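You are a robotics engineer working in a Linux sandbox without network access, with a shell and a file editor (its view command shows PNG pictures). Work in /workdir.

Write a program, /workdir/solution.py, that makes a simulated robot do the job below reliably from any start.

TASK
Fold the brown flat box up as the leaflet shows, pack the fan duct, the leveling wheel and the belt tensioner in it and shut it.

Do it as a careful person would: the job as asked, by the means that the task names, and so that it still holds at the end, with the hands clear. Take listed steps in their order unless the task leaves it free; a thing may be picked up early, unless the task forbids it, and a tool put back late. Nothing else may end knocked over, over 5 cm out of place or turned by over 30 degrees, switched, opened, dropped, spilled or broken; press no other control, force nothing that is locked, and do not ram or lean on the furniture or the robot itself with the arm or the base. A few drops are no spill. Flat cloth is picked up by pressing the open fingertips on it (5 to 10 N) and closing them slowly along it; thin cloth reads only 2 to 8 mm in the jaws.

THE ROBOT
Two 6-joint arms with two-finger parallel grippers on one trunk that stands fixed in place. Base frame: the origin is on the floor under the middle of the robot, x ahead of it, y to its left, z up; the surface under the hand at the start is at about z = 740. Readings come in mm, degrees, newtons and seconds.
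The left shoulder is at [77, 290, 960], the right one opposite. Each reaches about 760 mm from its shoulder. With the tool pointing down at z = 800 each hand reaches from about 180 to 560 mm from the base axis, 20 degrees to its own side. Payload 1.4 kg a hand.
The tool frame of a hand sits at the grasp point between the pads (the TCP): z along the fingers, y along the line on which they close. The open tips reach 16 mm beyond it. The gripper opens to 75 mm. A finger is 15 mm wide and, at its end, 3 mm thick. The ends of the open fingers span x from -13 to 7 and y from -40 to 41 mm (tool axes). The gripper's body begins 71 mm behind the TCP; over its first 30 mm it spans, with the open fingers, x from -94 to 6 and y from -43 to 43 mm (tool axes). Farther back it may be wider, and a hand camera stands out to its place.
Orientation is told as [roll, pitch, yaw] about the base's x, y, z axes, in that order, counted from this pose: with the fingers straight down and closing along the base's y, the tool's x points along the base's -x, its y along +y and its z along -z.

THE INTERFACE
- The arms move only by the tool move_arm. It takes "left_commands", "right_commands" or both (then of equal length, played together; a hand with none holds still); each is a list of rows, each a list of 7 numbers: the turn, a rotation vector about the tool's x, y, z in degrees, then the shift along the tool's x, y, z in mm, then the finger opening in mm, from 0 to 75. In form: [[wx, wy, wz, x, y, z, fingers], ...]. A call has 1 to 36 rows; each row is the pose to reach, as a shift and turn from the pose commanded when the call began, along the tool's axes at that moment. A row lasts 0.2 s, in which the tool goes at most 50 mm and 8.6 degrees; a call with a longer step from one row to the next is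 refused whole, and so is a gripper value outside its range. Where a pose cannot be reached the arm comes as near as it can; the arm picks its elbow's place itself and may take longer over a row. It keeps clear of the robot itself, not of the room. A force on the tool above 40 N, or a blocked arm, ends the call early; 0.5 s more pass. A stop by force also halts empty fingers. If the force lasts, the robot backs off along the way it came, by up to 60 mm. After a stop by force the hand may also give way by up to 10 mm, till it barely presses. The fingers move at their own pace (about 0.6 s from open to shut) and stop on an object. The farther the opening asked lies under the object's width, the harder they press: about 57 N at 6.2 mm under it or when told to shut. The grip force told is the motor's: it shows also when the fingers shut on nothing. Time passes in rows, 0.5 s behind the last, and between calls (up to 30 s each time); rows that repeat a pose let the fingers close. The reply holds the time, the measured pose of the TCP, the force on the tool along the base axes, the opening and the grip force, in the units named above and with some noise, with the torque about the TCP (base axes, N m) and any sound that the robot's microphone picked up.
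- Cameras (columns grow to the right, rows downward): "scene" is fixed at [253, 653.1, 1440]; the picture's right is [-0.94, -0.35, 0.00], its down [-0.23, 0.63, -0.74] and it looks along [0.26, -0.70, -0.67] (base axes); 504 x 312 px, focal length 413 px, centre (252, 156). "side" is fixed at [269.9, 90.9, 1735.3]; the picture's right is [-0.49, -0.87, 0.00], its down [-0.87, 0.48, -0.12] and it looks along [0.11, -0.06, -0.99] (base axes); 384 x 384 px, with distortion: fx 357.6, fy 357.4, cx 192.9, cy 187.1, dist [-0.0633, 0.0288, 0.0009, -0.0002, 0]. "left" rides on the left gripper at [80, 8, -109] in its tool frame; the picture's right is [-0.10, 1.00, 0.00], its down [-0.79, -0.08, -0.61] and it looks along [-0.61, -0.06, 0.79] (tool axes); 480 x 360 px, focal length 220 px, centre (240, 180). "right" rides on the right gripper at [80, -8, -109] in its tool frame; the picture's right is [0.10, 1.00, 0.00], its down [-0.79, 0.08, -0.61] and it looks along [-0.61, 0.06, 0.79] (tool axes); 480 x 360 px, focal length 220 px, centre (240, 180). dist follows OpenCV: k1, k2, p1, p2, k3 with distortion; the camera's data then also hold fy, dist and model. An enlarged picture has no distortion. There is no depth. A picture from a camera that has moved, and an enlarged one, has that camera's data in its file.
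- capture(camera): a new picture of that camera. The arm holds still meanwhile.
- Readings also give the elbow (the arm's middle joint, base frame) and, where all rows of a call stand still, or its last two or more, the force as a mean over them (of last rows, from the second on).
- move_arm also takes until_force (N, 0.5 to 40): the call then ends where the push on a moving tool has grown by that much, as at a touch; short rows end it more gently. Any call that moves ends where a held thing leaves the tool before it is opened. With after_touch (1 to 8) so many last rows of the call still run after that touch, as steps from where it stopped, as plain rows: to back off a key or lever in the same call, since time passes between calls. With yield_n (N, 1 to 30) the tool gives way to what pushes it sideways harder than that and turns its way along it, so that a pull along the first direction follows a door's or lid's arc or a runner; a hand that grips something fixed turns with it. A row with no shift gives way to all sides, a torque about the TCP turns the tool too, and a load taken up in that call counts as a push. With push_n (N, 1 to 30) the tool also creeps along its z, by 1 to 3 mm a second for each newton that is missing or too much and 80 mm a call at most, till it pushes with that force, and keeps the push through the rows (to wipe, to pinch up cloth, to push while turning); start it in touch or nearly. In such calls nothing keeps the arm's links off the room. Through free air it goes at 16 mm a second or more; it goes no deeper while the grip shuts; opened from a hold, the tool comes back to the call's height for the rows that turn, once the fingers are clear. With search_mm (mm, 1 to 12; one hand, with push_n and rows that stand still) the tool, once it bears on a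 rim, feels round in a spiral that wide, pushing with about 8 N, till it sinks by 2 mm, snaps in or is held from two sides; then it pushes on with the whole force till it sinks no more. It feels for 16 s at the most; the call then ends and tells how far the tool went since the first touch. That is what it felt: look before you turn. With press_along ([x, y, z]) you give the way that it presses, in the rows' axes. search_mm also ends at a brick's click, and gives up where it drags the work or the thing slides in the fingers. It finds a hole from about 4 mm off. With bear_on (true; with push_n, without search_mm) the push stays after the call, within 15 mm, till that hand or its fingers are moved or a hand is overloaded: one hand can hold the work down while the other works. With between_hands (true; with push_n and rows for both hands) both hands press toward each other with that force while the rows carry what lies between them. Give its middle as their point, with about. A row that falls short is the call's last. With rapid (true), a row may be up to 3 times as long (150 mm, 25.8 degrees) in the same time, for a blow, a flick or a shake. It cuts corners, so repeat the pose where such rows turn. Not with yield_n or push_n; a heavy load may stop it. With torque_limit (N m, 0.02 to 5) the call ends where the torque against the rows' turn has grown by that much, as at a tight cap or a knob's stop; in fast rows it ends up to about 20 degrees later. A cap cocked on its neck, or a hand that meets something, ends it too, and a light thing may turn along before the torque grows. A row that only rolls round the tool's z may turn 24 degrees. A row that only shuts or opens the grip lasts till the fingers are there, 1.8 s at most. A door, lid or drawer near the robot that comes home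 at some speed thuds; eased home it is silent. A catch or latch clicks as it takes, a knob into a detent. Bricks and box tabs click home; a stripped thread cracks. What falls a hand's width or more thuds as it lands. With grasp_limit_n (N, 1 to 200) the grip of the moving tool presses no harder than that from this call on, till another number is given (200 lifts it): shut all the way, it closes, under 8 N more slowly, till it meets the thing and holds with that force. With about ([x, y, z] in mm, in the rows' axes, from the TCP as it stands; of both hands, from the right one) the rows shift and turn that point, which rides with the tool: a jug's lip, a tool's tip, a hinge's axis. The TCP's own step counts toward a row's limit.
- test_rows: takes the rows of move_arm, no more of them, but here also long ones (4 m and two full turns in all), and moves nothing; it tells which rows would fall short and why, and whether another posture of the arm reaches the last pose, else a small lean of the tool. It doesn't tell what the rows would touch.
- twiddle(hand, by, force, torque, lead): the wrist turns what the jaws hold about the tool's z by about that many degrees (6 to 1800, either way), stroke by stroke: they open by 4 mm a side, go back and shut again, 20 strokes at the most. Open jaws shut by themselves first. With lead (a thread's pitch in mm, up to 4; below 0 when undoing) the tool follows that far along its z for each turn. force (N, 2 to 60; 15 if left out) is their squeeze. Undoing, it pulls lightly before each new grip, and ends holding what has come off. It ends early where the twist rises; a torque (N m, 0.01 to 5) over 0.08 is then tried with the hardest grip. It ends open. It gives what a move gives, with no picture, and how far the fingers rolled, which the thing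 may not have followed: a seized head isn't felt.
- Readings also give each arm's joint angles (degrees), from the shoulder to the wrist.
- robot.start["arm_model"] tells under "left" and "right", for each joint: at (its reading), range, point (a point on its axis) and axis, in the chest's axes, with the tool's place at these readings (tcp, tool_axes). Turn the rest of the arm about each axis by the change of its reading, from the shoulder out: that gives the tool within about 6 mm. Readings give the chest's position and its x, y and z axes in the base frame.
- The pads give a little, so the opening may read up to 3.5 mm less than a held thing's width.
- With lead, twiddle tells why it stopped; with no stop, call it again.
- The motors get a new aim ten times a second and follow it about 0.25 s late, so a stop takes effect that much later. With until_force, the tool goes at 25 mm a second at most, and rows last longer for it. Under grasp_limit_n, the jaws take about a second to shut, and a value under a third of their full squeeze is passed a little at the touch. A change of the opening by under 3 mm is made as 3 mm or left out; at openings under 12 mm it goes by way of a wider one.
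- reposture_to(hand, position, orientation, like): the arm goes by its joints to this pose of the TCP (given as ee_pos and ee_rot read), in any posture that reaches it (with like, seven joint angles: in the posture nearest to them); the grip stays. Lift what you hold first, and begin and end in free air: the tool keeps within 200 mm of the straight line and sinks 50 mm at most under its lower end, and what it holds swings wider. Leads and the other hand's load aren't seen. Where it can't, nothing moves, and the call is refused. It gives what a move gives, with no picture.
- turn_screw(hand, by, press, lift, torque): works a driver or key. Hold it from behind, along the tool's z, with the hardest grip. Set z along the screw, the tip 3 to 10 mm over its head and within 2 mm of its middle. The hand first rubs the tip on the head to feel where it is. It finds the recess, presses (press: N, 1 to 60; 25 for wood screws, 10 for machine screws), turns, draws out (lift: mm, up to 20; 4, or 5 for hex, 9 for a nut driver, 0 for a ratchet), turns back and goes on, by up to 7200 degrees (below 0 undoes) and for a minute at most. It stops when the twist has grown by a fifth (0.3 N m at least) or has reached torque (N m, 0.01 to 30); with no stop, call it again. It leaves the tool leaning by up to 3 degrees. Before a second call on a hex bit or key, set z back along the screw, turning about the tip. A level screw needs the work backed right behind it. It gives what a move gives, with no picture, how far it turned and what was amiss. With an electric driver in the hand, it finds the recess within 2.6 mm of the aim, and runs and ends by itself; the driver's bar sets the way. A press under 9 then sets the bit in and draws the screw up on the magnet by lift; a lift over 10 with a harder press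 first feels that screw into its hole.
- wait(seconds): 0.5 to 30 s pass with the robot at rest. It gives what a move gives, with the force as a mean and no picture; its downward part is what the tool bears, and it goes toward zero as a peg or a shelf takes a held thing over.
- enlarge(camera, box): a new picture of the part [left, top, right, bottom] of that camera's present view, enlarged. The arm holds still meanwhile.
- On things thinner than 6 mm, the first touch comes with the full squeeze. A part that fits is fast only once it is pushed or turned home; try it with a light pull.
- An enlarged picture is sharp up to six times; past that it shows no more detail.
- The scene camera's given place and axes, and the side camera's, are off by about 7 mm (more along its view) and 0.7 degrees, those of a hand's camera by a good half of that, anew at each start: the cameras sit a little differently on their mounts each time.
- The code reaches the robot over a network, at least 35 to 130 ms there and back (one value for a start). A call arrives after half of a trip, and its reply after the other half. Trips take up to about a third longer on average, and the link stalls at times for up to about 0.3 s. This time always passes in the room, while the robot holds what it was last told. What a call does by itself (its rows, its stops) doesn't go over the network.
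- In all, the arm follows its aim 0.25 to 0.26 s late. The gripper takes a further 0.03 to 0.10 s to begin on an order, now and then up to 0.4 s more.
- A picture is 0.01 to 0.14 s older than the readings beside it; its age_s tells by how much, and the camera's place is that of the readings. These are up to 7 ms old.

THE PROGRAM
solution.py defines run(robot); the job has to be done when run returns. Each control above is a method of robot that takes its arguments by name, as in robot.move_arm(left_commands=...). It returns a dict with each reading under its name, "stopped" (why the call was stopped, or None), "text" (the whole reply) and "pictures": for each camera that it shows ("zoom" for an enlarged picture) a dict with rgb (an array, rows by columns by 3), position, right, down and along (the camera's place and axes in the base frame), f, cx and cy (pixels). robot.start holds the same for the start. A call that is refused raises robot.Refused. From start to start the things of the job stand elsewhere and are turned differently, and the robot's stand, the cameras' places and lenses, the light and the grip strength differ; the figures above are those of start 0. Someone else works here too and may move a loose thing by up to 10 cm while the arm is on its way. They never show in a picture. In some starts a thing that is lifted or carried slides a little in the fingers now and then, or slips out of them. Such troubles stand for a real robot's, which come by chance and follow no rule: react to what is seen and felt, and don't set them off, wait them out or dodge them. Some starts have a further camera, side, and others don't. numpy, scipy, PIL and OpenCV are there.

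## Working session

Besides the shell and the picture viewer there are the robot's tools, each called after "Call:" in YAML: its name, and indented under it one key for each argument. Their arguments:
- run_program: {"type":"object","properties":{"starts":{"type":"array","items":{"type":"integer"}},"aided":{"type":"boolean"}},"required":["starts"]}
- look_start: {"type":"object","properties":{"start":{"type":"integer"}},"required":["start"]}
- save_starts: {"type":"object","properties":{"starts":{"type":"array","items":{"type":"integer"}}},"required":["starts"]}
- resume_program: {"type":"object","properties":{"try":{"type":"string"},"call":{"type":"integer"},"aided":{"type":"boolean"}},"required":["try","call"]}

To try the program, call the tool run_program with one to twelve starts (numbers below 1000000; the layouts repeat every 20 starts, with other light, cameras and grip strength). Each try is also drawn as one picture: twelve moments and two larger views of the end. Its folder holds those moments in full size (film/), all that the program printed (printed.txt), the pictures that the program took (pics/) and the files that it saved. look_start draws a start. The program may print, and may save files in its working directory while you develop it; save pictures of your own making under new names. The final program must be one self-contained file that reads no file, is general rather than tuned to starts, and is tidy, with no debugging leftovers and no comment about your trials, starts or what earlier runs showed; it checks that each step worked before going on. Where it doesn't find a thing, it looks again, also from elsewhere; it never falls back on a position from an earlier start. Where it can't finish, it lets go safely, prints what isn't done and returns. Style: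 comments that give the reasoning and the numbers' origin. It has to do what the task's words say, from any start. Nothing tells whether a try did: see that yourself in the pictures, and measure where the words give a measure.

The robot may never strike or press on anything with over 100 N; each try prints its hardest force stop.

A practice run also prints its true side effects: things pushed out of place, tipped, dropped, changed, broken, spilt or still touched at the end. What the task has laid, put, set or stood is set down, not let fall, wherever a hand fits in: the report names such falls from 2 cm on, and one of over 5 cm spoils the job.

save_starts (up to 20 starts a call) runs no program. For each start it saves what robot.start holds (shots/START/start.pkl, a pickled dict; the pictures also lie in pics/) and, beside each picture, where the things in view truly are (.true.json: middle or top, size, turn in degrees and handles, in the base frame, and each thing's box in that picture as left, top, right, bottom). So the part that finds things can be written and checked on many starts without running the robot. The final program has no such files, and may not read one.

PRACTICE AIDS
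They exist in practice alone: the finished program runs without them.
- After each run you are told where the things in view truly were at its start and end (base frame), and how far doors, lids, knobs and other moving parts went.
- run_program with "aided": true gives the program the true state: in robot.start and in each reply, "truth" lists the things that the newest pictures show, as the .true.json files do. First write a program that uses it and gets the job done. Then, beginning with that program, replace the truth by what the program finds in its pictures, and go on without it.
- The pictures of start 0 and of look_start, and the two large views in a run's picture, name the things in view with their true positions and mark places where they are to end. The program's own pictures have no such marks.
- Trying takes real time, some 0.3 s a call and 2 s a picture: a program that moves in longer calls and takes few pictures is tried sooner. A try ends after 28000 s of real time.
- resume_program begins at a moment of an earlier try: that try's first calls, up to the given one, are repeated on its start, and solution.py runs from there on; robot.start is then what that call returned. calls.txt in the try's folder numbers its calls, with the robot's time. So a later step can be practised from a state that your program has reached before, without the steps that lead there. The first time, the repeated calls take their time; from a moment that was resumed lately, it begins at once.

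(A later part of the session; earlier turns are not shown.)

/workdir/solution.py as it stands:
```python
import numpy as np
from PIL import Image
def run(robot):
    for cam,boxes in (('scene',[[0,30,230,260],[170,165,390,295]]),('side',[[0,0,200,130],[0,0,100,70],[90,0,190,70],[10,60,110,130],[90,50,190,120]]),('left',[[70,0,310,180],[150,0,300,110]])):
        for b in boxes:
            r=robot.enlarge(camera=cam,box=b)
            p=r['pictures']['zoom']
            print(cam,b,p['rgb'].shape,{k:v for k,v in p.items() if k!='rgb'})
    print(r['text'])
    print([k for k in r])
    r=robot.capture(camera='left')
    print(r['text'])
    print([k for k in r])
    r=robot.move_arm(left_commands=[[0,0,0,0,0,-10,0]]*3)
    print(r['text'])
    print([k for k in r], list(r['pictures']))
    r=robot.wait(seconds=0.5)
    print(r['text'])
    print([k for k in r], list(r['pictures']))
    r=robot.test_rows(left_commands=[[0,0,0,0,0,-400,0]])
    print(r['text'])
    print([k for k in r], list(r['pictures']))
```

Call:
run_program:
  starts: [0]
  aided: true

```text
start 0: the program ran to its end; ended at 3 s after 13 calls; force stops 0; side effects: none; picture: runs/003_start0/film.png
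truly, at the start (base frame, mm): brown flat box middle [347.0, 92.0, 741.0], turned -83.0 degrees; fan duct middle [334.0, -163.0, 753.0], turned -74.0 degrees; brown flat box inside top [349.0, 92.0, 743.0], turned -83.0 degrees; leveling wheel middle [412.0, -148.0, 753.0], turned -80.0 degrees; belt tensioner middle [491.0, -134.0, 753.0], turned -88.0 degrees; spares tray middle [412.0, -148.0, 744.0], turned -80.0 degrees; brown flat box left side middle [335.0, 195.0, 741.0], turned to 0.0 degrees (shut 90.0, open 0.0); brown flat box front wall middle [260.0, 82.0, 741.0], turned to -0.0 degrees (shut 90.0, open 0.0); brown flat box left front ear middle [245.0, 184.0, 741.0], turned to -0.0 degrees (shut 90.0, open 0.0); brown flat box wall top middle [235.0, 79.0, 741.0], turned to -0.0 degrees (shut 90.0, open 0.0); brown flat box inner wall middle [211.0, 76.0, 741.0], turned to 0.0 degrees (shut 90.0, open 0.0); brown flat box left back ear middle [422.0, 205.0, 741.0], turned to 0.0 degrees (shut 90.0, open 0.0); brown flat box back wall middle [435.0, 103.0, 741.0], turned to -0.0 degrees (shut 90.0, open 0.0); brown flat box right side middle [360.0, -10.0, 741.0], turned to 0.0 degrees (shut 90.0, open 0.0); brown flat box right front ear middle [270.0, -21.0, 741.0], turned to -0.0 degrees (shut 90.0, open 0.0); brown flat box right back ear middle [447.0, 1.0, 741.0], turned to 0.0 degrees (shut 90.0, open 0.0)
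truly, at the end (base frame, mm): brown flat box middle [347.0, 92.0, 741.0], turned -83.0 degrees; fan duct middle [334.0, -163.0, 753.0], turned -74.0 degrees; brown flat box inside top [349.0, 92.0, 743.0], turned -83.0 degrees; leveling wheel middle [412.0, -148.0, 753.0], turned -80.0 degrees; belt tensioner middle [491.0, -134.0, 753.0], turned -88.0 degrees; spares tray middle [412.0, -148.0, 744.0], turned -80.0 degrees; brown flat box left side middle [335.0, 195.0, 741.0], turned to 0.0 degrees (shut 90.0, open 0.0); brown flat box front wall middle [260.0, 82.0, 741.0], turned to -0.0 degrees (shut 90.0, open 0.0); brown flat box left front ear middle [245.0, 184.0, 741.0], turned to -0.0 degrees (shut 90.0, open 0.0); brown flat box wall top middle [235.0, 79.0, 741.0], turned to -0.0 degrees (shut 90.0, open 0.0); brown flat box inner wall middle [211.0, 76.0, 741.0], turned to 0.0 degrees (shut 90.0, open 0.0); brown flat box left back ear middle [422.0, 205.0, 741.0], turned to 0.0 degrees (shut 90.0, open 0.0); brown flat box back wall middle [435.0, 103.0, 741.0], turned to -0.0 degrees (shut 90.0, open 0.0); brown flat box right side middle [360.0, -10.0, 741.0], turned to 0.0 degrees (shut 90.0, open 0.0); brown flat box right front ear middle [270.0, -21.0, 741.0], turned to -0.0 degrees (shut 90.0, open 0.0); brown flat box right back ear middle [447.0, 1.0, 741.0], turned to 0.0 degrees (shut 90.0, open 0.0)
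truly, parts that move: brown flat box left side turns from 90 (shut) to 0 (open) degrees: 0 at the start, 0 to 0 on the way, 0 at the end; brown flat box front wall turns from 90 (shut) to 0 (open) degrees: -0 at the start, -0 to -0 on the way, -0 at the end; brown flat box left front ear turns from 90 (shut) to 0 (open) degrees: -0 at the start, -0 to -0 on the way, -0 at the end; brown flat box wall top turns from 90 (shut) to 0 (open) degrees: -0 at the start, -0 to -0 on the way, -0 at the end; brown flat box inner wall turns from 90 (shut) to 0 (open) degrees: 0 at the start, 0 to 0 on the way, 0 at the end; brown flat box left back ear turns from 90 (shut) to 0 (open) degrees: 0 at the start, 0 to 0 on the way, 0 at the end; brown flat box back wall turns from 90 (shut) to 0 (open) degrees: -0 at the start, -0 to -0 on the way, -0 at the end; brown flat box right side turns from 90 (shut) to 0 (open) degrees: 0 at the start, 0 to 0 on the way, 0 at the end
 1.01, -1.42]
left_ft_torque: [0.0, -0.03, 0.04]
left_finger_gap: 0.0
left_grip_force: 43.5
left_joint angles: [29.8, 13.9, 0.0, 93.1, 73.1, 90.1, 29.8]
left_elbow: [131.9, 259.0, 1215.9]
right_ee_pos: [359.8, -162.2, 952.3]
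right_ee_rot: [0.2, 0.1, -0.1]
right_force: [0.6, 0.4, 0.6]
right_mean force: [0.39, 0.33, 0.38]
right_ft_torque: [0.0, -0.01, -0.01]
right_finger_gap: 75.0
right_grip_force: 0.1
right_joint angles: [21.7, 21.9, 0.0, 84.6, 73.4, 89.8, 21.8]
right_elbow: [170.0, -255.9, 1205.0]
left joints allow a turn about the tool's z of: [150.0, -90.0]
chest position: [0.1, 0.1, 960.0]
chest axes: [[1.0, 0.0, 0.0], [0.0, 1.0, 0.0], [0.0, 0.0, 1.0]]
['stopped', 'text', 'time_s', 'left_ee_pos', 'left_ee_rot', 'left_force', 'left_mean force', 'left_ft_torque', 'left_finger_gap', 'left_grip_force', 'left_joint angles', 'left_elbow', 'right_ee_pos', 'right_ee_rot', 'right_force', 'right_mean force', 'right_ft_torque', 'right_finger_gap', 'right_grip_force', 'right_joint angles', 'right_elbow', "left joints allow a turn about the tool's z of", 'chest position', 'chest axes', 'truth', 'pictures'] []
time_s: 3.0
left_ee_pos: [306.8, 133.6, 961.7]
left_ee_rot: [0.1, 0.0, 0.0]
left_force: [-0.5, 0.3, -0.1]
left_mean force: [-0.69, 0.34, -0.69]
left_ft_torque: [-0.03, -0.01, -0.01]
left_finger_gap: 0.0
left_grip_force: 43.7
left_joint angles: [29.8, 13.9, 0.0, 93.1, 73.1, 90.1, 29.8]
left_elbow: [131.9, 259.0, 1215.9]
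right_ee_pos: [359.8, -162.2, 952.3]
right_ee_rot: [0.2, 0.1, -0.1]
right_force: [-0.2, -1.0, 0.1]
right_mean force: [0.18, 0.06, 0.11]
right_ft_torque: [-0.04, -0.02, 0.0]
right_finger_gap: 75.0
right_grip_force: 0.1
right_joint angles: [21.7, 21.9, 0.0, 84.6, 73.4, 89.8, 21.8]
right_elbow: [170.0, -255.9, 1205.0]
chest position: [0.1, 0.1, 960.0]
chest axes: [[1.0, 0.0, 0.0], [0.0, 1.0, 0.0], [0.0, 0.0, 1.0]]
['stopped', 'text', 'time_s', 'left_ee_pos', 'left_ee_rot', 'left_force', 'left_mean force', 'left_ft_torque', 'left_finger_gap', 'left_grip_force', 'left_joint angles', 'left_elbow', 'right_ee_pos', 'right_ee_rot', 'right_force', 'right_mean force', 'right_ft_torque', 'right_finger_gap', 'right_grip_force', 'right_joint angles', 'right_elbow', 'chest position', 'chest axes', 'truth', 'pictures'] []
left hand would fall short: row 1 (row 1: joint 4 at its end (1 is at the shoulder); short by 336.0 mm and 0.0 degrees; no clear posture reaches the last pose from here)
['stopped', 'text', 'left hand would fall short', 'truth', 'pictures'] []
```

```bash
cd /workdir; ls runs/003_start0 runs/003_start0/*/; head -c 4000 runs/003_start0/printed.txt; cat runs/003_start0/calls.txt
```

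```text
runs/003_start0:
calls.txt
film
film.png
pics
printed.txt
solution.py

runs/003_start0/film/:
00_0s.png
01_0s.png
02_0s.png
03_0s.png
04_0s.png
05_0s.png
06_3s.png
07_3s.png
08_3s.png
09_3s.png
10_3s.png
11_3s.png

runs/003_start0/pics/:
000_left.json
000_left.png
000_right.json
000_right.png
000_scene.json
000_scene.png
000_side.json
000_side.png
001_zoom.json
001_zoom.png
002_zoom.json
002_zoom.png
003_zoom.json
003_zoom.png
004_zoom.json
004_zoom.png
005_zoom.json
005_zoom.png
006_zoom.json
006_zoom.png
007_zoom.json
007_zoom.png
008_zoom.json
008_zoom.png
009_zoom.json
009_zoom.png
010_left.json
010_left.png
scene [0, 30, 230, 260] (312, 504, 3) {'position': array([ 253. ,  653.1, 1440. ]), 'right': array([-0.9363, -0.3511,  0.    ]), 'down': array([-0.2349,  0.6264, -0.7433]), 'along': array([ 0.261, -0.696, -0.669]), 'f': 559.7, 'cx': 341.8, 'cy': 170.9, 'age_s': 0.07}
scene [170, 165, 390, 295] (312, 504, 3) {'position': array([ 253. ,  653.1, 1440. ]), 'right': array([-0.9363, -0.3511,  0.    ]), 'down': array([-0.2349,  0.6264, -0.7433]), 'along': array([ 0.261, -0.696, -0.669]), 'f': 945.3, 'cx': 187.9, 'cy': -13.5, 'age_s': 0.083}
side [0, 0, 200, 130] (384, 384, 3) {'position': array([ 269.9,   90.9, 1735.3]), 'right': array([-0.4879, -0.8729,  0.    ]), 'down': array([-0.8662,  0.4841, -0.1237]), 'along': array([ 0.1079, -0.0603, -0.9923]), 'f': 667.6, 'cx': 370.4, 'cy': 381.0, 'age_s': 0.062}
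side [0, 0, 100, 70] (384, 384, 3) {'position': array([ 269.9,   90.9, 1735.3]), 'right': array([-0.4879, -0.8729,  0.    ]), 'down': array([-0.8662,  0.4841, -0.1237]), 'along': array([ 0.1079, -0.0603, -0.9923]), 'f': 1313.4, 'cx': 728.9, 'cy': 749.7, 'age_s': 0.075}
side [90, 0, 190, 70] (384, 384, 3) {'position': array([ 269.9,   90.9, 1735.3]), 'right': array([-0.4879, -0.8729,  0.    ]), 'down': array([-0.8662,  0.4841, -0.1237]), 'along': array([ 0.1079, -0.0603, -0.9923]), 'f': 1344.1, 'cx': 394.8, 'cy': 767.3, 'age_s': 0.089}
side [10, 60, 110, 130] (384, 384, 3) {'position': array([ 269.9,   90.9, 1735.3]), 'right': array([-0.4879, -0.8729,  0.    ]), 'down': array([-0.8662,  0.4841, -0.1237]), 'along': array([ 0.1079, -0.0603, -0.9923]), 'f': 1325.4, 'cx': 692.5, 'cy': 539.3, 'age_s': 0.092}
side [90, 50, 190, 120] (384, 384, 3) {'position': array([ 269.9,   90.9, 1735.3]), 'right': array([-0.4879, -0.8729,  0.    ]), 'down': array([-0.8662,  0.4841, -0.1237]), 'along': array([ 0.1079, -0.0603, -0.9923]), 'f': 1353.1, 'cx': 394.9, 'cy': 582.5, 'age_s': 0.095}
left [70, 0, 310, 180] (360, 480, 3) {'position': array([ 226.3,  140.9, 1061.8]), 'right': array([9.930e-02, 9.951e-01, 3.000e-04]), 'down': array([ 0.7852, -0.0785,  0.6143]), 'along': array([ 0.6113, -0.0608, -0.7891]), 'f': 439.1, 'cx': 340.0, 'cy': 360.0, 'age_s': 0.039}
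left [150, 0, 300, 110] (360, 480, 3) {'position': array([ 226.3,  140.9, 1061.8]), 'right': array([9.930e-02, 9.951e-01, 3.000e-04]), 'down': array([ 0.7852, -0.0785,  0.6143]), 'along': array([ 0.6113, -0.0608, -0.7891]), 'f': 702.6, 'cx': 288.0, 'cy': 576.0, 'age_s': 0.019}
3.20 times; it has an f, cx and cy of its own
['stopped', 'text', '3.20 times; it has an f, cx and cy of its own', 'truth', 'pictures']
taken
['stopped', 'text', 'taken', 'truth', 'pictures']
time_s: 2.0
left_ee_pos: [306.7, 133.6, 961.7]
left_ee_rot: [0.1, 0.0, 0.0]
left_force: [-0.5, 0.6, -0.3]
left_mean force: [-1.8, 1.01, -1.42]
left_ft_torque: [0.0, -0.03, 0.04]
left_finger_gap: 0.0
left_grip_force: 43.5
left_joint angles: [29.8, 13.9, 0.0, 93.1, 73.1, 90.1, 29.8]
left_elbow: [131.9, 259.0, 1215.9]
right_ee_pos: [359.8, -162.2, 952.3]
right_ee_rot: [0.2, 0.1, -0.1]
right_force: [0.6, 0.4, 0.6]
right_mean force: [0.39, 0.33, 0.38]
right_ft_torque: [0.0, -0.01, -0.01]
right_finger_gap: 75.0
right_grip_force: 0.1
right_joint angles: [21.7, 21.9, 0.0, 84.6, 73.4, 89.8, 21.8]
right_elbow: [170.0, -255.9, 1205.0]
left joints allow a turn about the tool's z of: [150.0, -90.0]
chest position: [0.1, 0.1, 960.0]
chest axes: [[1.0, 0.0, 0.0], [0.0, 1.0, 0.0], [0.0, 0.0, 1.0]]
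['stopped', 'text', 'time_s', 'left_ee_pos', 'left_ee_rot', 'left_force', 'left_mean force', 'left_ft_torque', 'left_finger_gap', 'left_grip_force', 'left_joint angles', 'left_elbow', 'right_ee_pos', 'right_ee_rot', 'right_force', 'right_mean force', 'right_ft_torque', 'right_finger_gap', 'right_grip_force', 'right_joint angles', 'right_elbow', "left joints allow a turn about the tool's z of", 'chest position', 'chest axes', 'truth', 'pictures'] []
time_s: 3.0
left_ee_pos: [306.8, 133.6, 961.7]
left_ee_rot: [0.1, 0.0, 0.0]
left_force: [-0.5, 0.3, -0.1]
left1 0.1 s enlarge
2 0.1 s enlarge
3 0.2 s enlarge
4 0.3 s enlarge
5 0.4 s enlarge
6 0.5 s enlarge
7 0.5 s enlarge
8 0.6 s enlarge
9 0.7 s enlarge
10 0.8 s capture
11 2.0 s move_arm
12 3.0 s wait
13 3.1 s test_rows
```

```bash
cd /workdir; cat > mos.py <<'E'
import sys
from PIL import Image, ImageDraw
# usage: mos.py out cols scale files...
out,cols,sc=sys.argv[1],int(sys.argv[2]),float(sys.argv[3])
fs=sys.argv[4:]
ims=[Image.open(f).convert('RGB') for f in fs]
ims=[i.resize((int(i.width*sc),int(i.height*sc)),Image.LANCZOS) for i in ims]
w=max(i.width for i in ims);h=max(i.height for i in ims)
M=Image.new('RGB',(w*cols,h*((len(ims)+cols-1)//cols)))
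for k,i in enumerate(ims):
    ImageDraw.Draw(i).text((2,2),fs[k].split('/')[-1][:-4],fill=(255,255,0))
    M.paste(i,((k%cols)*w,(k//cols)*h))
M.save(out)
E
cd runs/003_start0/pics; python3 /workdir/mos.py /workdir/v/a.png 2 2 004_zoom.png 005_zoom.png 006_zoom.png 007_zoom.png;  python3 /workdir/mos.py /workdir/v/b.png 2 1.8 001_zoom.png 002_zoom.png 008_zoom.png 009_zoom.png
```

```text
(no output)
```

View /workdir/v/a.png

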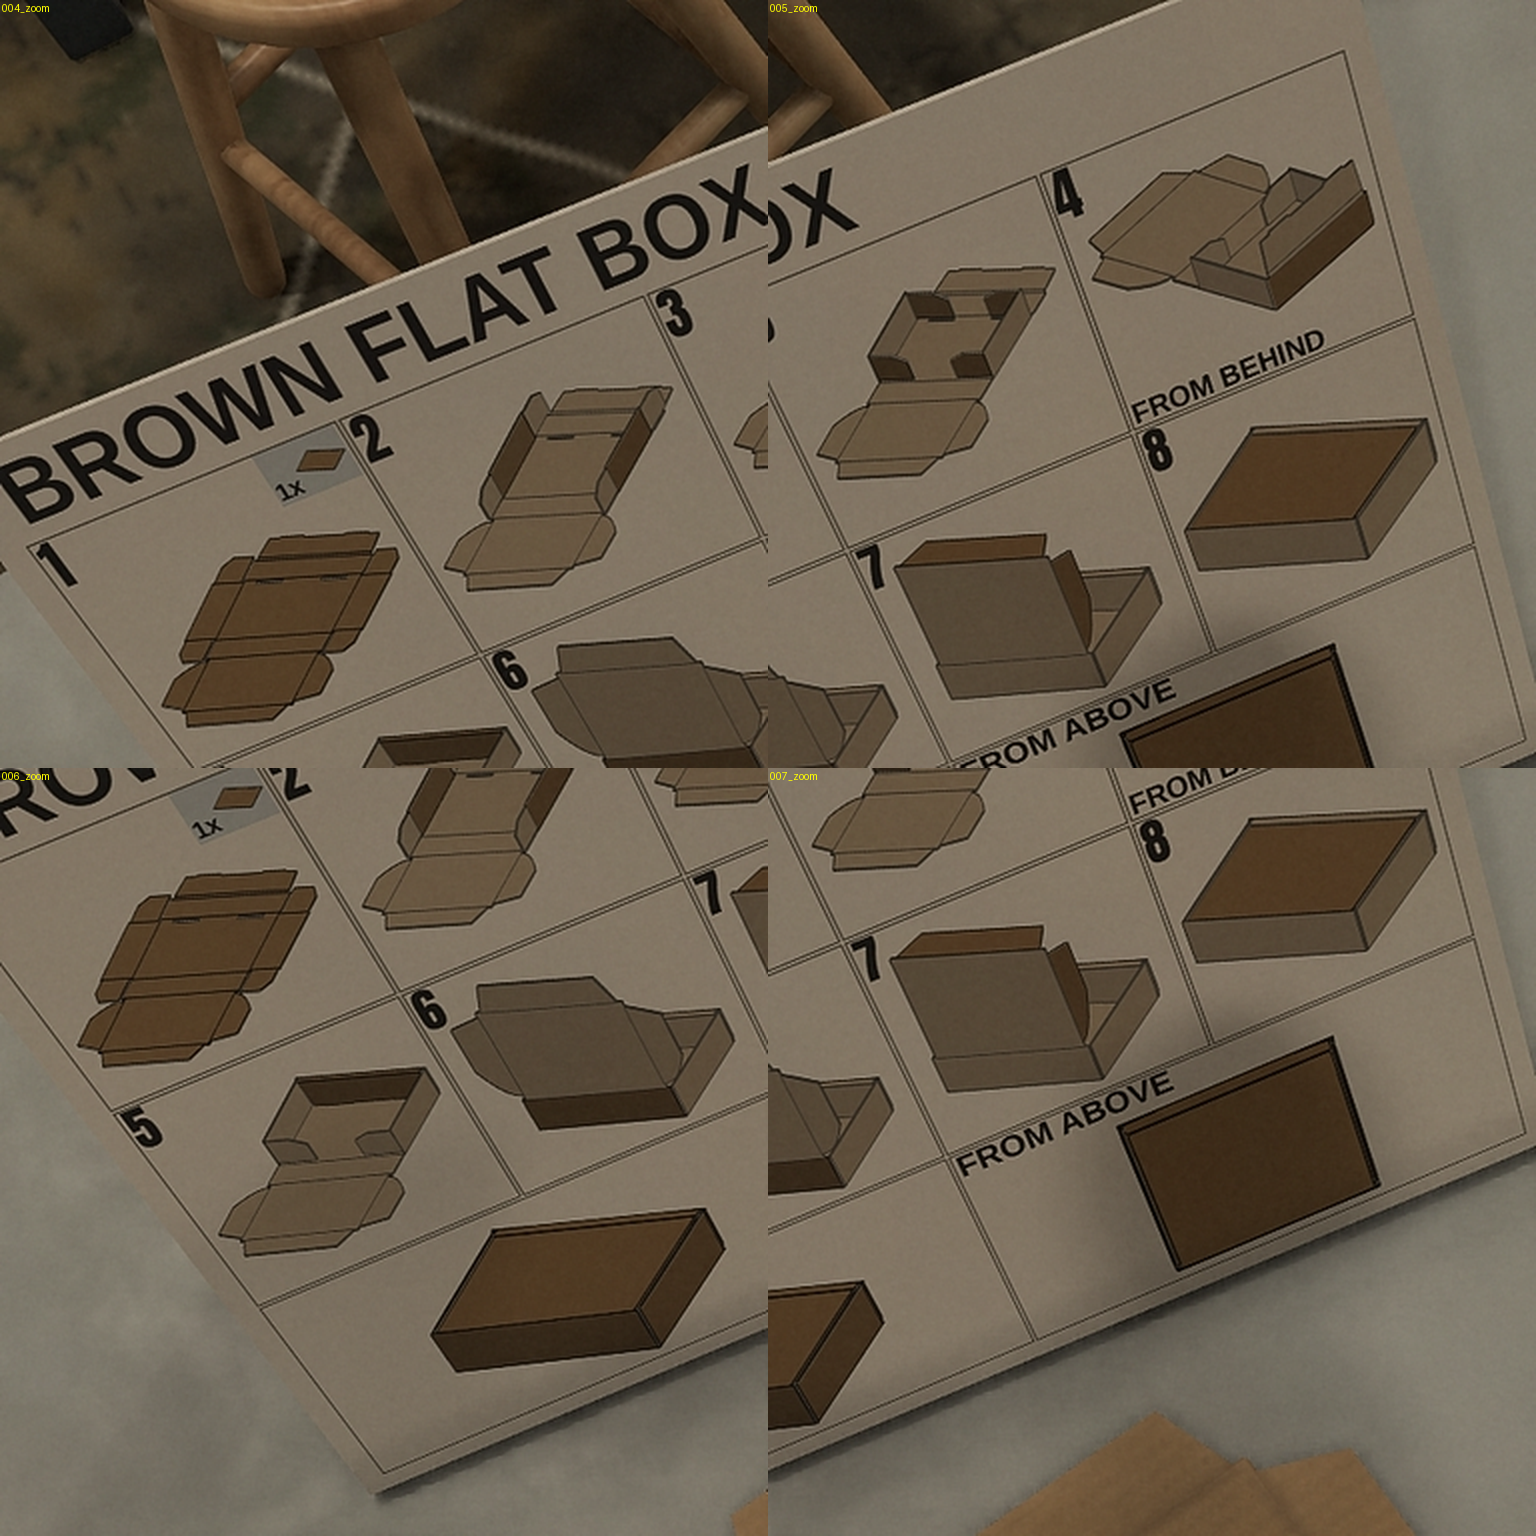

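View /workdir/v/b.png

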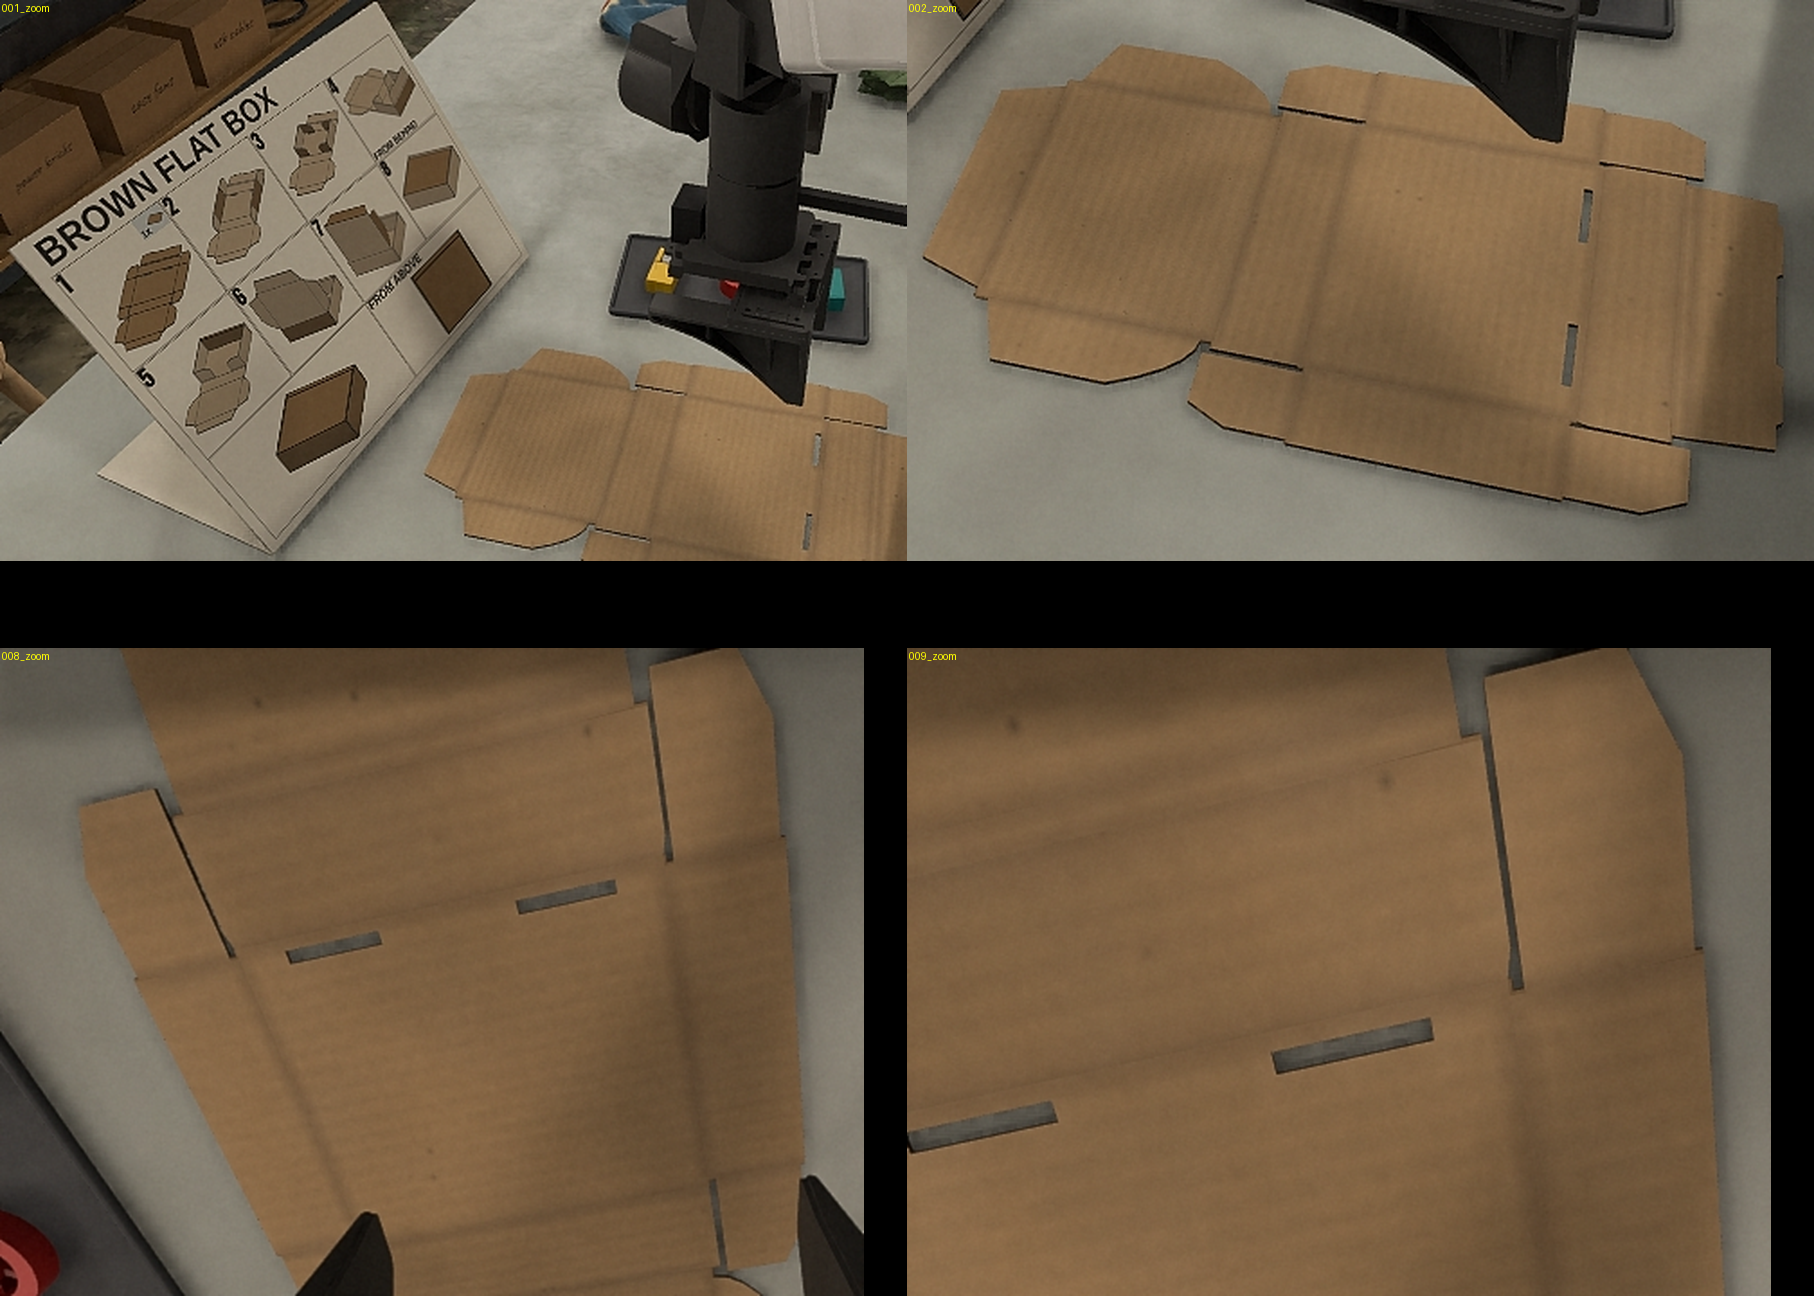

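```bash
mkdir -p /workdir/dev; cd /workdir/dev; cat > lib0.py <<'E'
import numpy as np, pickle, time
import cv2
from scipy.spatial.transform import Rotation as Rot
np.set_printoptions(precision=1, suppress=True, linewidth=160)
DOWN = np.diag([-1.0, 1.0, -1.0])
def rot(axis, deg):
    a = np.asarray(axis, float)
    return cv2.Rodrigues(a / np.linalg.norm(a) * np.radians(deg))[0]
def rvec(R): return np.degrees(Rot.from_matrix(R).as_rotvec())
def rmat(v): return cv2.Rodrigues(np.radians(np.asarray(v, float)))[0]
X, Y, Z = np.eye(3)
def rpy(r, p, y): return rot(Z, y) @ rot(Y, p) @ rot(X, r) @ DOWN
def to_rpy(R): return Rot.from_matrix(R @ DOWN).as_euler('xyz', degrees=True)
def pose(p, R=np.eye(3)):
    T = np.eye(4); T[:3, :3] = R; T[:3, 3] = p; return T
def inv(T): return pose(-T[:3, :3].T @ T[:3, 3], T[:3, :3].T)
def app(T, p): return np.asarray(p, float) @ T[:3, :3].T + T[:3, 3]
def blend(A, B, s):
    return pose(A[:3, 3] + s * (B[:3, 3] - A[:3, 3]), A[:3, :3] @ rmat(s * rvec(A[:3, :3].T @ B[:3, :3])))
def unit(v): v = np.asarray(v, float); return v / np.linalg.norm(v)
def frame(z, x):
    z = unit(z); x = unit(np.asarray(x, float) - z * np.dot(x, z))
    return np.column_stack([x, np.cross(z, x), z])
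J = [0, 1, 3, 4, 5, 6]
class Kin:
    def __init__(s, start, hand):
        m = start['arm_model'][hand]
        s.chest = pose(start['chest position'], np.array(start['chest axes']).T)
        s.at = np.array(m['at'])[J]; s.rng = np.array(m['range'])[J]
        s.pt = np.array(m['point'])[J]; s.ax = np.array([unit(m['axis'][j]) for j in J])
        ta = np.array(m['tool_axes'])
        s.tool = pose(m['tcp'], frame(ta[2], ta[0]))
    def chain(s, q):
        T = s.chest; P = []; A = []
        for k in range(6):
            P.append(app(T, s.pt[k])); A.append(T[:3, :3] @ s.ax[k])
            R = cv2.Rodrigues(s.ax[k] * np.radians(q[k] - s.at[k]))[0]
            T = T @ pose(s.pt[k] - R @ s.pt[k], R)
        return T @ s.tool, np.array(P), np.array(A)
    def fk(s, q): return s.chain(q)[0]
    def jac(s, q):
        T, P, A = s.chain(q)
        return T, np.vstack([np.cross(A, T[:3, 3] - P).T, A.T])
    def ik(s, T, q=None, it=60):
        q = np.array(s.at if q is None else q, float)
        W = np.array([1, 1, 1, 200, 200, 200.])
        for _ in range(it):
            F, Jm = s.jac(q)
            e = np.r_[T[:3, 3] - F[:3, 3], np.radians(rvec(T[:3, :3] @ F[:3, :3].T))] * W
            if np.linalg.norm(e) < 0.02: break
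            Jm = Jm * W[:, None]
            d = np.degrees(np.linalg.solve(Jm.T @ Jm + 25 * np.eye(6), Jm.T @ e))
            d *= min(1, 20 / np.abs(d).max())
            q = np.clip(q + d, s.rng[:, 0], s.rng[:, 1])
        return q, np.linalg.norm(e)
    def margin(s, q): return np.minimum(q - s.rng[:, 0], s.rng[:, 1] - q).min()
E
cat > bot0.py <<'E'
HANDS = ('left', 'right')
class Bot:
    def __init__(s, robot):
        s.r = robot; s.last = robot.start
        s.cmd = {h: s.read(h) for h in HANDS}
        s.gap = {h: robot.start[h + '_finger_gap'] for h in HANDS}
        s.log = []; s.n = 0
    def read(s, h): return pose(s.last[h + '_ee_pos'], rpy(*s.last[h + '_ee_rot']))
    def q(s, h): return np.array(s.last[h + '_joint angles'])[J]
    def rows(s, h, Ts, gs):
        I = inv(s.cmd[h])
        return [[*map(float, rvec((I @ T)[:3, :3])), *map(float, (I @ T)[:3, 3]), float(g)] for T, g in zip(Ts, gs)]
    def go(s, left=None, right=None, gl=None, gr=None, mm=30, deg=7, hold=0, **kw):
        W = {h: (w if isinstance(w, list) else [w]) for h, w in zip(HANDS, (left, right)) if w is not None}
        G = dict(zip(HANDS, (gl, gr)))
        for h in HANDS:
            if G[h] is not None:
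                s.gap[h] = G[h]; W.setdefault(h, [s.cmd[h]])
        n = max(map(len, W.values()))
        W = {h: [s.cmd[h]] + w + [w[-1]] * (n - len(w)) for h, w in W.items()}
        P = {h: [] for h in W}
        for i in range(n):
            k = 1
            for w in W.values():
                D = inv(w[i]) @ w[i + 1]
                k = max(k, int(np.ceil(max(np.linalg.norm(D[:3, 3]) / mm, np.linalg.norm(rvec(D[:3, :3])) / deg))))
            for h, w in W.items(): P[h] += [blend(w[i], w[i + 1], (j + 1) / k) for j in range(k)]
        for h in P: P[h] += [P[h][-1]] * hold
        N = len(next(iter(P.values())))
        for a in range(0, N, 36):
            arg = {h + '_commands': s.rows(h, p[a:a + 36], [s.gap[h]] * 36) for h, p in P.items()}
            s.last = s.r.move_arm(**arg, **kw); s.n += 1
            for h, p in P.items(): s.cmd[h] = p[a:a + 36][-1]
            s.log.append(dict(cmd={h: s.cmd[h].copy() for h in HANDS}, **{k: v for k, v in s.last.items() if k != 'pictures'}))
            extra = [k for k in s.last if not k.startswith(('left_', 'right_', 'chest', 'time_s', 'text', 'truth', 'pictures', 'stopped', 'left joints', 'right joints'))]
            if extra or s.last['stopped']: print('  !', s.n, s.last['stopped'], [(k, s.last[k]) for k in extra])
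            if s.last['stopped']:
                for h in P: s.cmd[h] = s.read(h)
                break
        return s.last
    def cap(s, cam, box=None):
        r = s.r.capture(camera=cam) if box is None else s.r.enlarge(camera=cam, box=box)
        s.n += 1
        p = r['pictures'][cam if box is None else 'zoom']
        s.truth = r.get('truth')
        s.log.append(dict(cam=cam, n=s.n, pic=p, truth=r.get('truth'), cmd={h: s.cmd[h].copy() for h in HANDS}, **{k: v for k, v in s.last.items() if k not in ('pictures', 'truth')}))
        return p
    def show(s, h, tag=''):
        T = s.read(h); C = s.cmd[h]
        print(tag, s.n, h[0], 'p', T[:3, 3], 'dp', T[:3, 3] - C[:3, 3], 'dr', rvec(T[:3, :3] @ C[:3, :3].T), 'F', np.array(s.last[h + '_force']), 'g', s.last[h + '_finger_gap'])
    def save(s): pickle.dump(s.log, open('log.pkl', 'wb'))
E
cat > e1.py <<'E'
def run(robot):
    b = Bot(robot)
    # right camera and scene camera look at the left fingers; left camera looks at the blank
    b.go(left=pose([330, 380, 900], rpy(0, 0, 0)), right=pose([350, -300, 950], rpy(0, 0, 0)), hold=2)
    b.show('left'); b.show('right')
    b.cap('side'); b.cap('side', [90, 90, 290, 290]); b.cap('side', [90, 100, 200, 210]); b.cap('side', [140, 160, 250, 270])
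    b.cap('scene', [170, 165, 390, 295])
    for x in (330, 420, 510):
        b.go(left=pose([x, 100, 870], rpy(0, 0, 0)), hold=2); b.show('left')
        b.cap('left'); b.cap('left', [100, 0, 380, 210])
    b.go(left=pose([400, 100, 980], rpy(0, 0, 0)), hold=2); b.show('left')
    b.cap('left')
    # fingers seen from the other hand
    b.go(left=pose([380, 40, 850], rpy(0, 0, 0)), right=pose([380, -110, 870], rot(X, 45) @ rpy(0, 0, 90)), hold=2); b.show('left'); b.show('right')
    b.cap('right'); 
    for yaw, g in ((0, 75), (0, 0), (-45, 0), (-85, 0), (-85, 75), (-85, 30)):
        b.go(left=pose([380, 40, 850], rpy(0, 0, yaw)), gl=g, hold=4); b.show('left')
        b.cap('right'); b.cap('left')
    b.save()
E
cat > mk.sh <<'E'
cd /workdir/dev; cat "$@" > ../solution.py; python3 -m py_compile ../solution.py
E
sh mk.sh lib0.py bot0.py e1.py
python3 - <<'E'
exec(open('lib0.py').read())
s=pickle.load(open('../shots/0/start.pkl','rb'))
L=Kin(s,'left');R=Kin(s,'right')
for K,T in ((L,pose([330,380,900],DOWN)),(L,pose([510,100,870],DOWN)),(L,pose([380,40,850],DOWN)),(L,pose([380,40,850],rpy(0,0,-85))),(L,pose([380,40,850],rpy(0,0,85))),(R,pose([380, -110, 870], rot(X, 45) @ rpy(0, 0, 90))),(L,pose([400,100,980],DOWN))):
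    print(K.ik(T))
E
```

```text
(array([-14.3,  13.9, 107.4,  58.7,  90. , -14.3]), np.float64(3.977546600901361e-05))
(array([22. , 69.2, 22. , 82.7, 90. , 22.1]), np.float64(46.24048229845198))
(array([35.5, 43.7, 74. , 62.3, 90. , 35.6]), np.float64(0.00021872775249405656))
(array([ 43.2,  42.9,  75.3,  61.8,  90. , -41.8]), np.float64(0.0017046677917062318))
(array([ 33.7,  31. ,  95.1,  53.9,  90. , 118. ]), np.float64(2.6840363801551113))
(array([ 17.9,  16.5, 116.7,  29.8,  47.7, -65.4]), np.float64(0.0037015028339491673))
(array([27.5, 39.2, 51.8, 88. , 90. , 27.5]), np.float64(5.37404550973811))
```

```bash
cd /workdir/dev; python3 - <<'E'
s=open('e1.py').read()
s=s.replace("for x in (330, 420, 510):\n        b.go(left=pose([x, 100, 870], rpy(0, 0, 0))","for x,pt in ((330,0), (420,-10), (540,-25)):\n        b.go(left=pose([x, 100, 870], rpy(0, pt, 0))")
s=s.replace("pose([400, 100, 980], rpy(0, 0, 0))","pose([470, 100, 980], rpy(0, -20, 0))")
s=s.replace("pose([380, -110, 870], rot(X, 45)","pose([380, -70, 900], rot(X, 40)")
s=s.replace("b.cap('right'); b.cap('left')","b.cap('right',[140,20,340,170]); b.cap('left')")
open('e1.py','w').write(s)
E
sh mk.sh lib0.py bot0.py e1.py
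```

```text
(no output)
```

Call:
run_program:
  starts: [0]
  aided: true

```text
start 0: the program ran to its end; ended at 27 s after 37 calls; force stops 0; side effects: none; picture: runs/004_start0/film.png
truly, at the start (base frame, mm): brown flat box middle [347.0, 92.0, 741.0], turned -83.0 degrees; fan duct middle [334.0, -163.0, 753.0], turned -74.0 degrees; brown flat box inside top [349.0, 92.0, 743.0], turned -83.0 degrees; leveling wheel middle [412.0, -148.0, 753.0], turned -80.0 degrees; belt tensioner middle [491.0, -134.0, 753.0], turned -88.0 degrees; spares tray middle [412.0, -148.0, 744.0], turned -80.0 degrees; brown flat box left side middle [335.0, 195.0, 741.0], turned to 0.0 degrees (shut 90.0, open 0.0); brown flat box front wall middle [260.0, 82.0, 741.0], turned to -0.0 degrees (shut 90.0, open 0.0); brown flat box left front ear middle [245.0, 184.0, 741.0], turned to -0.0 degrees (shut 90.0, open 0.0); brown flat box wall top middle [235.0, 79.0, 741.0], turned to -0.0 degrees (shut 90.0, open 0.0); brown flat box inner wall middle [211.0, 76.0, 741.0], turned to 0.0 degrees (shut 90.0, open 0.0); brown flat box left back ear middle [422.0, 205.0, 741.0], turned to 0.0 degrees (shut 90.0, open 0.0); brown flat box back wall middle [435.0, 103.0, 741.0], turned to -0.0 degrees (shut 90.0, open 0.0); brown flat box right side middle [360.0, -10.0, 741.0], turned to 0.0 degrees (shut 90.0, open 0.0); brown flat box right front ear middle [270.0, -21.0, 741.0], turned to -0.0 degrees (shut 90.0, open 0.0); brown flat box right back ear middle [447.0, 1.0, 741.0], turned to 0.0 degrees (shut 90.0, open 0.0)
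truly, at the end (base frame, mm): brown flat box middle [347.0, 92.0, 741.0], turned -83.0 degrees; fan duct middle [334.0, -163.0, 753.0], turned -74.0 degrees; brown flat box inside top [349.0, 92.0, 743.0], turned -83.0 degrees; leveling wheel middle [412.0, -148.0, 753.0], turned -80.0 degrees; belt tensioner middle [491.0, -134.0, 753.0], turned -88.0 degrees; brown flat box right side middle [360.0, -10.0, 741.0], turned to 0.0 degrees (shut 90.0, open 0.0); brown flat box back wall middle [435.0, 103.0, 741.0], turned to -0.0 degrees (shut 90.0, open 0.0); brown flat box right back ear middle [447.0, 1.0, 741.0], turned to 0.0 degrees (shut 90.0, open 0.0); brown flat box front wall middle [260.0, 82.0, 741.0], turned to -0.0 degrees (shut 90.0, open 0.0); brown flat box right front ear middle [270.0, -21.0, 741.0], turned to -0.0 degrees (shut 90.0, open 0.0); spares tray middle [412.0, -148.0, 744.0], turned -80.0 degrees; brown flat box lid middle [517.0, 113.0, 741.0], turned to -0.0 degrees (shut 90.0, open 0.0); brown flat box wall top middle [235.0, 79.0, 741.0], turned to -0.0 degrees (shut 90.0, open 0.0); brown flat box right lid wing middle [531.0, 21.0, 741.0], turned to 0.0 degrees (shut 90.0, open 0.0); brown flat box left side middle [335.0, 195.0, 741.0], turned to 0.0 degrees (shut 90.0, open 0.0); brown flat box left back ear middle [422.0, 205.0, 741.0], turned to 0.0 degrees (shut 90.0, open 0.0)
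truly, parts that move: brown flat box left side turns from 90 (shut) to 0 (open) degrees: 0 at the start, 0 to 0 on the way, 0 at the end; brown flat box front wall turns from 90 (shut) to 0 (open) degrees: -0 at the start, -0 to -0 on the way, -0 at the end; brown flat box left front ear turns from 90 (shut) to 0 (open) degrees: -0 at the start, -0 to -0 on the way, -0 at the end; brown flat box wall top turns from 90 (shut) to 0 (open) degrees: -0 at the start, -0 to -0 on the way, -0 at the end; brown flat box inner wall turns from 90 (shut) to 0 (open) degrees: 0 at the start, 0 to 0 on the way, 0 at the end; brown flat box left back ear turns from 90 (shut) to 0 (open) degrees: 0 at the start, 0 to 0 on the way, 0 at the end; brown flat box back wall turns from 90 (shut) to 0 (open) degrees: -0 at the start, -0 to -0 on the way, -0 at the end; brown flat box right side turns from 90 (shut) to 0 (open) degrees: 0 at the start, 0 to 0 on the way, 0 at the end
 1 l p [328.9 380.7 899.9] dp [-1.1  0.7 -0.1] dr [ 0.4 -0.  -0.1] F [-0.8 -0.4  0.3] g 75.0
 1 r p [ 351.2 -300.3  948.9] dp [ 1.2 -0.3 -1.1] dr [-0.1  0.4 -0.1] F [1.3 0.1 0. ] g 75.0
 7 l p [329.5  99.8 870.3] dp [-0.5 -0.2  0.3] dr [-0.5  0.  -0.1] F [-1.2  0.  -0.6] g 75.0
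 10 l p [417.8  99.5 870.8] dp [-2.2 -0.5  0.8] dr [-0.2 -0.1  0.2] F [-1.7  0.1  0.2] g 75.0
 13 l p [539.7  99.3 871.6] dp [-0.3 -0.7  1.6] dr [-0.4 -0.2  0.1] F [-0.6 -0.3  0.2] g 75.0
 16 l p [469.9 101.3 976.7] dp [-0.1  1.3 -3.3] dr [ 0.2  0.4 -0. ] F [ 0.   0.5 -1.7] g 75.0
 18 l p [381.3  41.1 852.6] dp [1.3 1.1 2.6] dr [ 0.1 -0.2 -0.2] F [-0.7  0.6  0.5] g 75.0
 18 r p [380.4 -71.3 899.7] dp [ 0.4 -1.3 -0.3] dr [-0.4  0.1 -0.3] F [-0.3 -0.9  0.6] g 75.0
 20 l p [381.2  41.1 852.6] dp [1.2 1.1 2.6] dr [ 0.1 -0.2 -0.2] F [-0.8  0.6  0. ] g 75.0
 23 l p [379.5  40.9 849.6] dp [-0.5  0.9 -0.4] dr [ 0.1  0.1 -0. ] F [-0.2  1.3 -0.6] g 0.0
  ! 26 None [('left hand out of reach, approached as far as the arm can', 'row 5 (row 5: the arm would meet the other arm; short by 0.0 mm and 5.0 degrees)')]
 26 l p [380.6  40.5 851.1] dp [0.6 0.5 1.1] dr [-0.2 -0.2 18.6] F [ 1.8 -1.5 -0.1] g 0.0
  ! 29 None [('left hand out of reach, approached as far as the arm can', 'row 1 (row 1: the arm would meet the other arm; short by 0.0 mm and 7.0 degrees)')]
 29 l p [380.7  40.7 851. ] dp [0.7 0.7 1. ] dr [-0.3 -0.2 58.6] F [-0.4  1.1 -0.5] g 0.0
 32 l p [380.5  40.1 851.1] dp [0.5 0.1 1.1] dr [-0.1  0.1 58.3] F [-0.9  0.6  0.4] g 74.7
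 35 l p [379.7  41.  849.4] dp [-0.3  1.  -0.6] dr [ 0.   0.1 58.3] F [ 1.4 -1.2 -0.3] g 30.3
```

```bash
cd /workdir/runs/004*; ls . pics | grep -v json | tr '\n' ' '; cat printed.txt | head -40
```

```text
.: calls.txt film film.png log.pkl pics printed.txt solution.py  pics: 000_left.png 000_right.png 000_scene.png 000_side.png 002_side.png 003_zoom.png 004_zoom.png 005_zoom.png 006_zoom.png 009_left.png 010_zoom.png 012_left.png 013_zoom.png 015_left.png 016_zoom.png 019_left.png 021_right.png 024_zoom.png 025_left.png 027_zoom.png 028_left.png 030_zoom.png 031_left.png 033_zoom.png 034_left.png 037_zoom.png 038_left.png 040_zoom.png 041_left.png  1 l p [328.9 380.7 899.9] dp [-1.1  0.7 -0.1] dr [ 0.4 -0.  -0.1] F [-0.8 -0.4  0.3] g 75.0
 1 r p [ 351.2 -300.3  948.9] dp [ 1.2 -0.3 -1.1] dr [-0.1  0.4 -0.1] F [1.3 0.1 0. ] g 75.0
 7 l p [329.5  99.8 870.3] dp [-0.5 -0.2  0.3] dr [-0.5  0.  -0.1] F [-1.2  0.  -0.6] g 75.0
 10 l p [417.8  99.5 870.8] dp [-2.2 -0.5  0.8] dr [-0.2 -0.1  0.2] F [-1.7  0.1  0.2] g 75.0
 13 l p [539.7  99.3 871.6] dp [-0.3 -0.7  1.6] dr [-0.4 -0.2  0.1] F [-0.6 -0.3  0.2] g 75.0
 16 l p [469.9 101.3 976.7] dp [-0.1  1.3 -3.3] dr [ 0.2  0.4 -0. ] F [ 0.   0.5 -1.7] g 75.0
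 18 l p [381.3  41.1 852.6] dp [1.3 1.1 2.6] dr [ 0.1 -0.2 -0.2] F [-0.7  0.6  0.5] g 75.0
 18 r p [380.4 -71.3 899.7] dp [ 0.4 -1.3 -0.3] dr [-0.4  0.1 -0.3] F [-0.3 -0.9  0.6] g 75.0
 20 l p [381.2  41.1 852.6] dp [1.2 1.1 2.6] dr [ 0.1 -0.2 -0.2] F [-0.8  0.6  0. ] g 75.0
 23 l p [379.5  40.9 849.6] dp [-0.5  0.9 -0.4] dr [ 0.1  0.1 -0. ] F [-0.2  1.3 -0.6] g 0.0
  ! 26 None [('left hand out of reach, approached as far as the arm can', 'row 5 (row 5: the arm would meet the other arm; short by 0.0 mm and 5.0 degrees)')]
 26 l p [380.6  40.5 851.1] dp [0.6 0.5 1.1] dr [-0.2 -0.2 18.6] F [ 1.8 -1.5 -0.1] g 0.0
  ! 29 None [('left hand out of reach, approached as far as the arm can', 'row 1 (row 1: the arm would meet the other arm; short by 0.0 mm and 7.0 degrees)')]
 29 l p [380.7  40.7 851. ] dp [0.7 0.7 1. ] dr [-0.3 -0.2 58.6] F [-0.4  1.1 -0.5] g 0.0
 32 l p [380.5  40.1 851.1] dp [0.5 0.1 1.1] dr [-0.1  0.1 58.3] F [-0.9  0.6  0.4] g 74.7
 35 l p [379.7  41.  849.4] dp [-0.3  1.  -0.6] dr [ 0.   0.1 58.3] F [ 1.4 -1.2 -0.3] g 30.3
```

```bash
cd /workdir/runs/004*/pics; python3 /workdir/mos.py /workdir/v/a.png 3 1.3 003_zoom.png 019_left.png 021_right.png 024_zoom.png 027_zoom.png 030_zoom.png 037_zoom.png 025_left.png 028_left.png
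```

```text
(no output)
```

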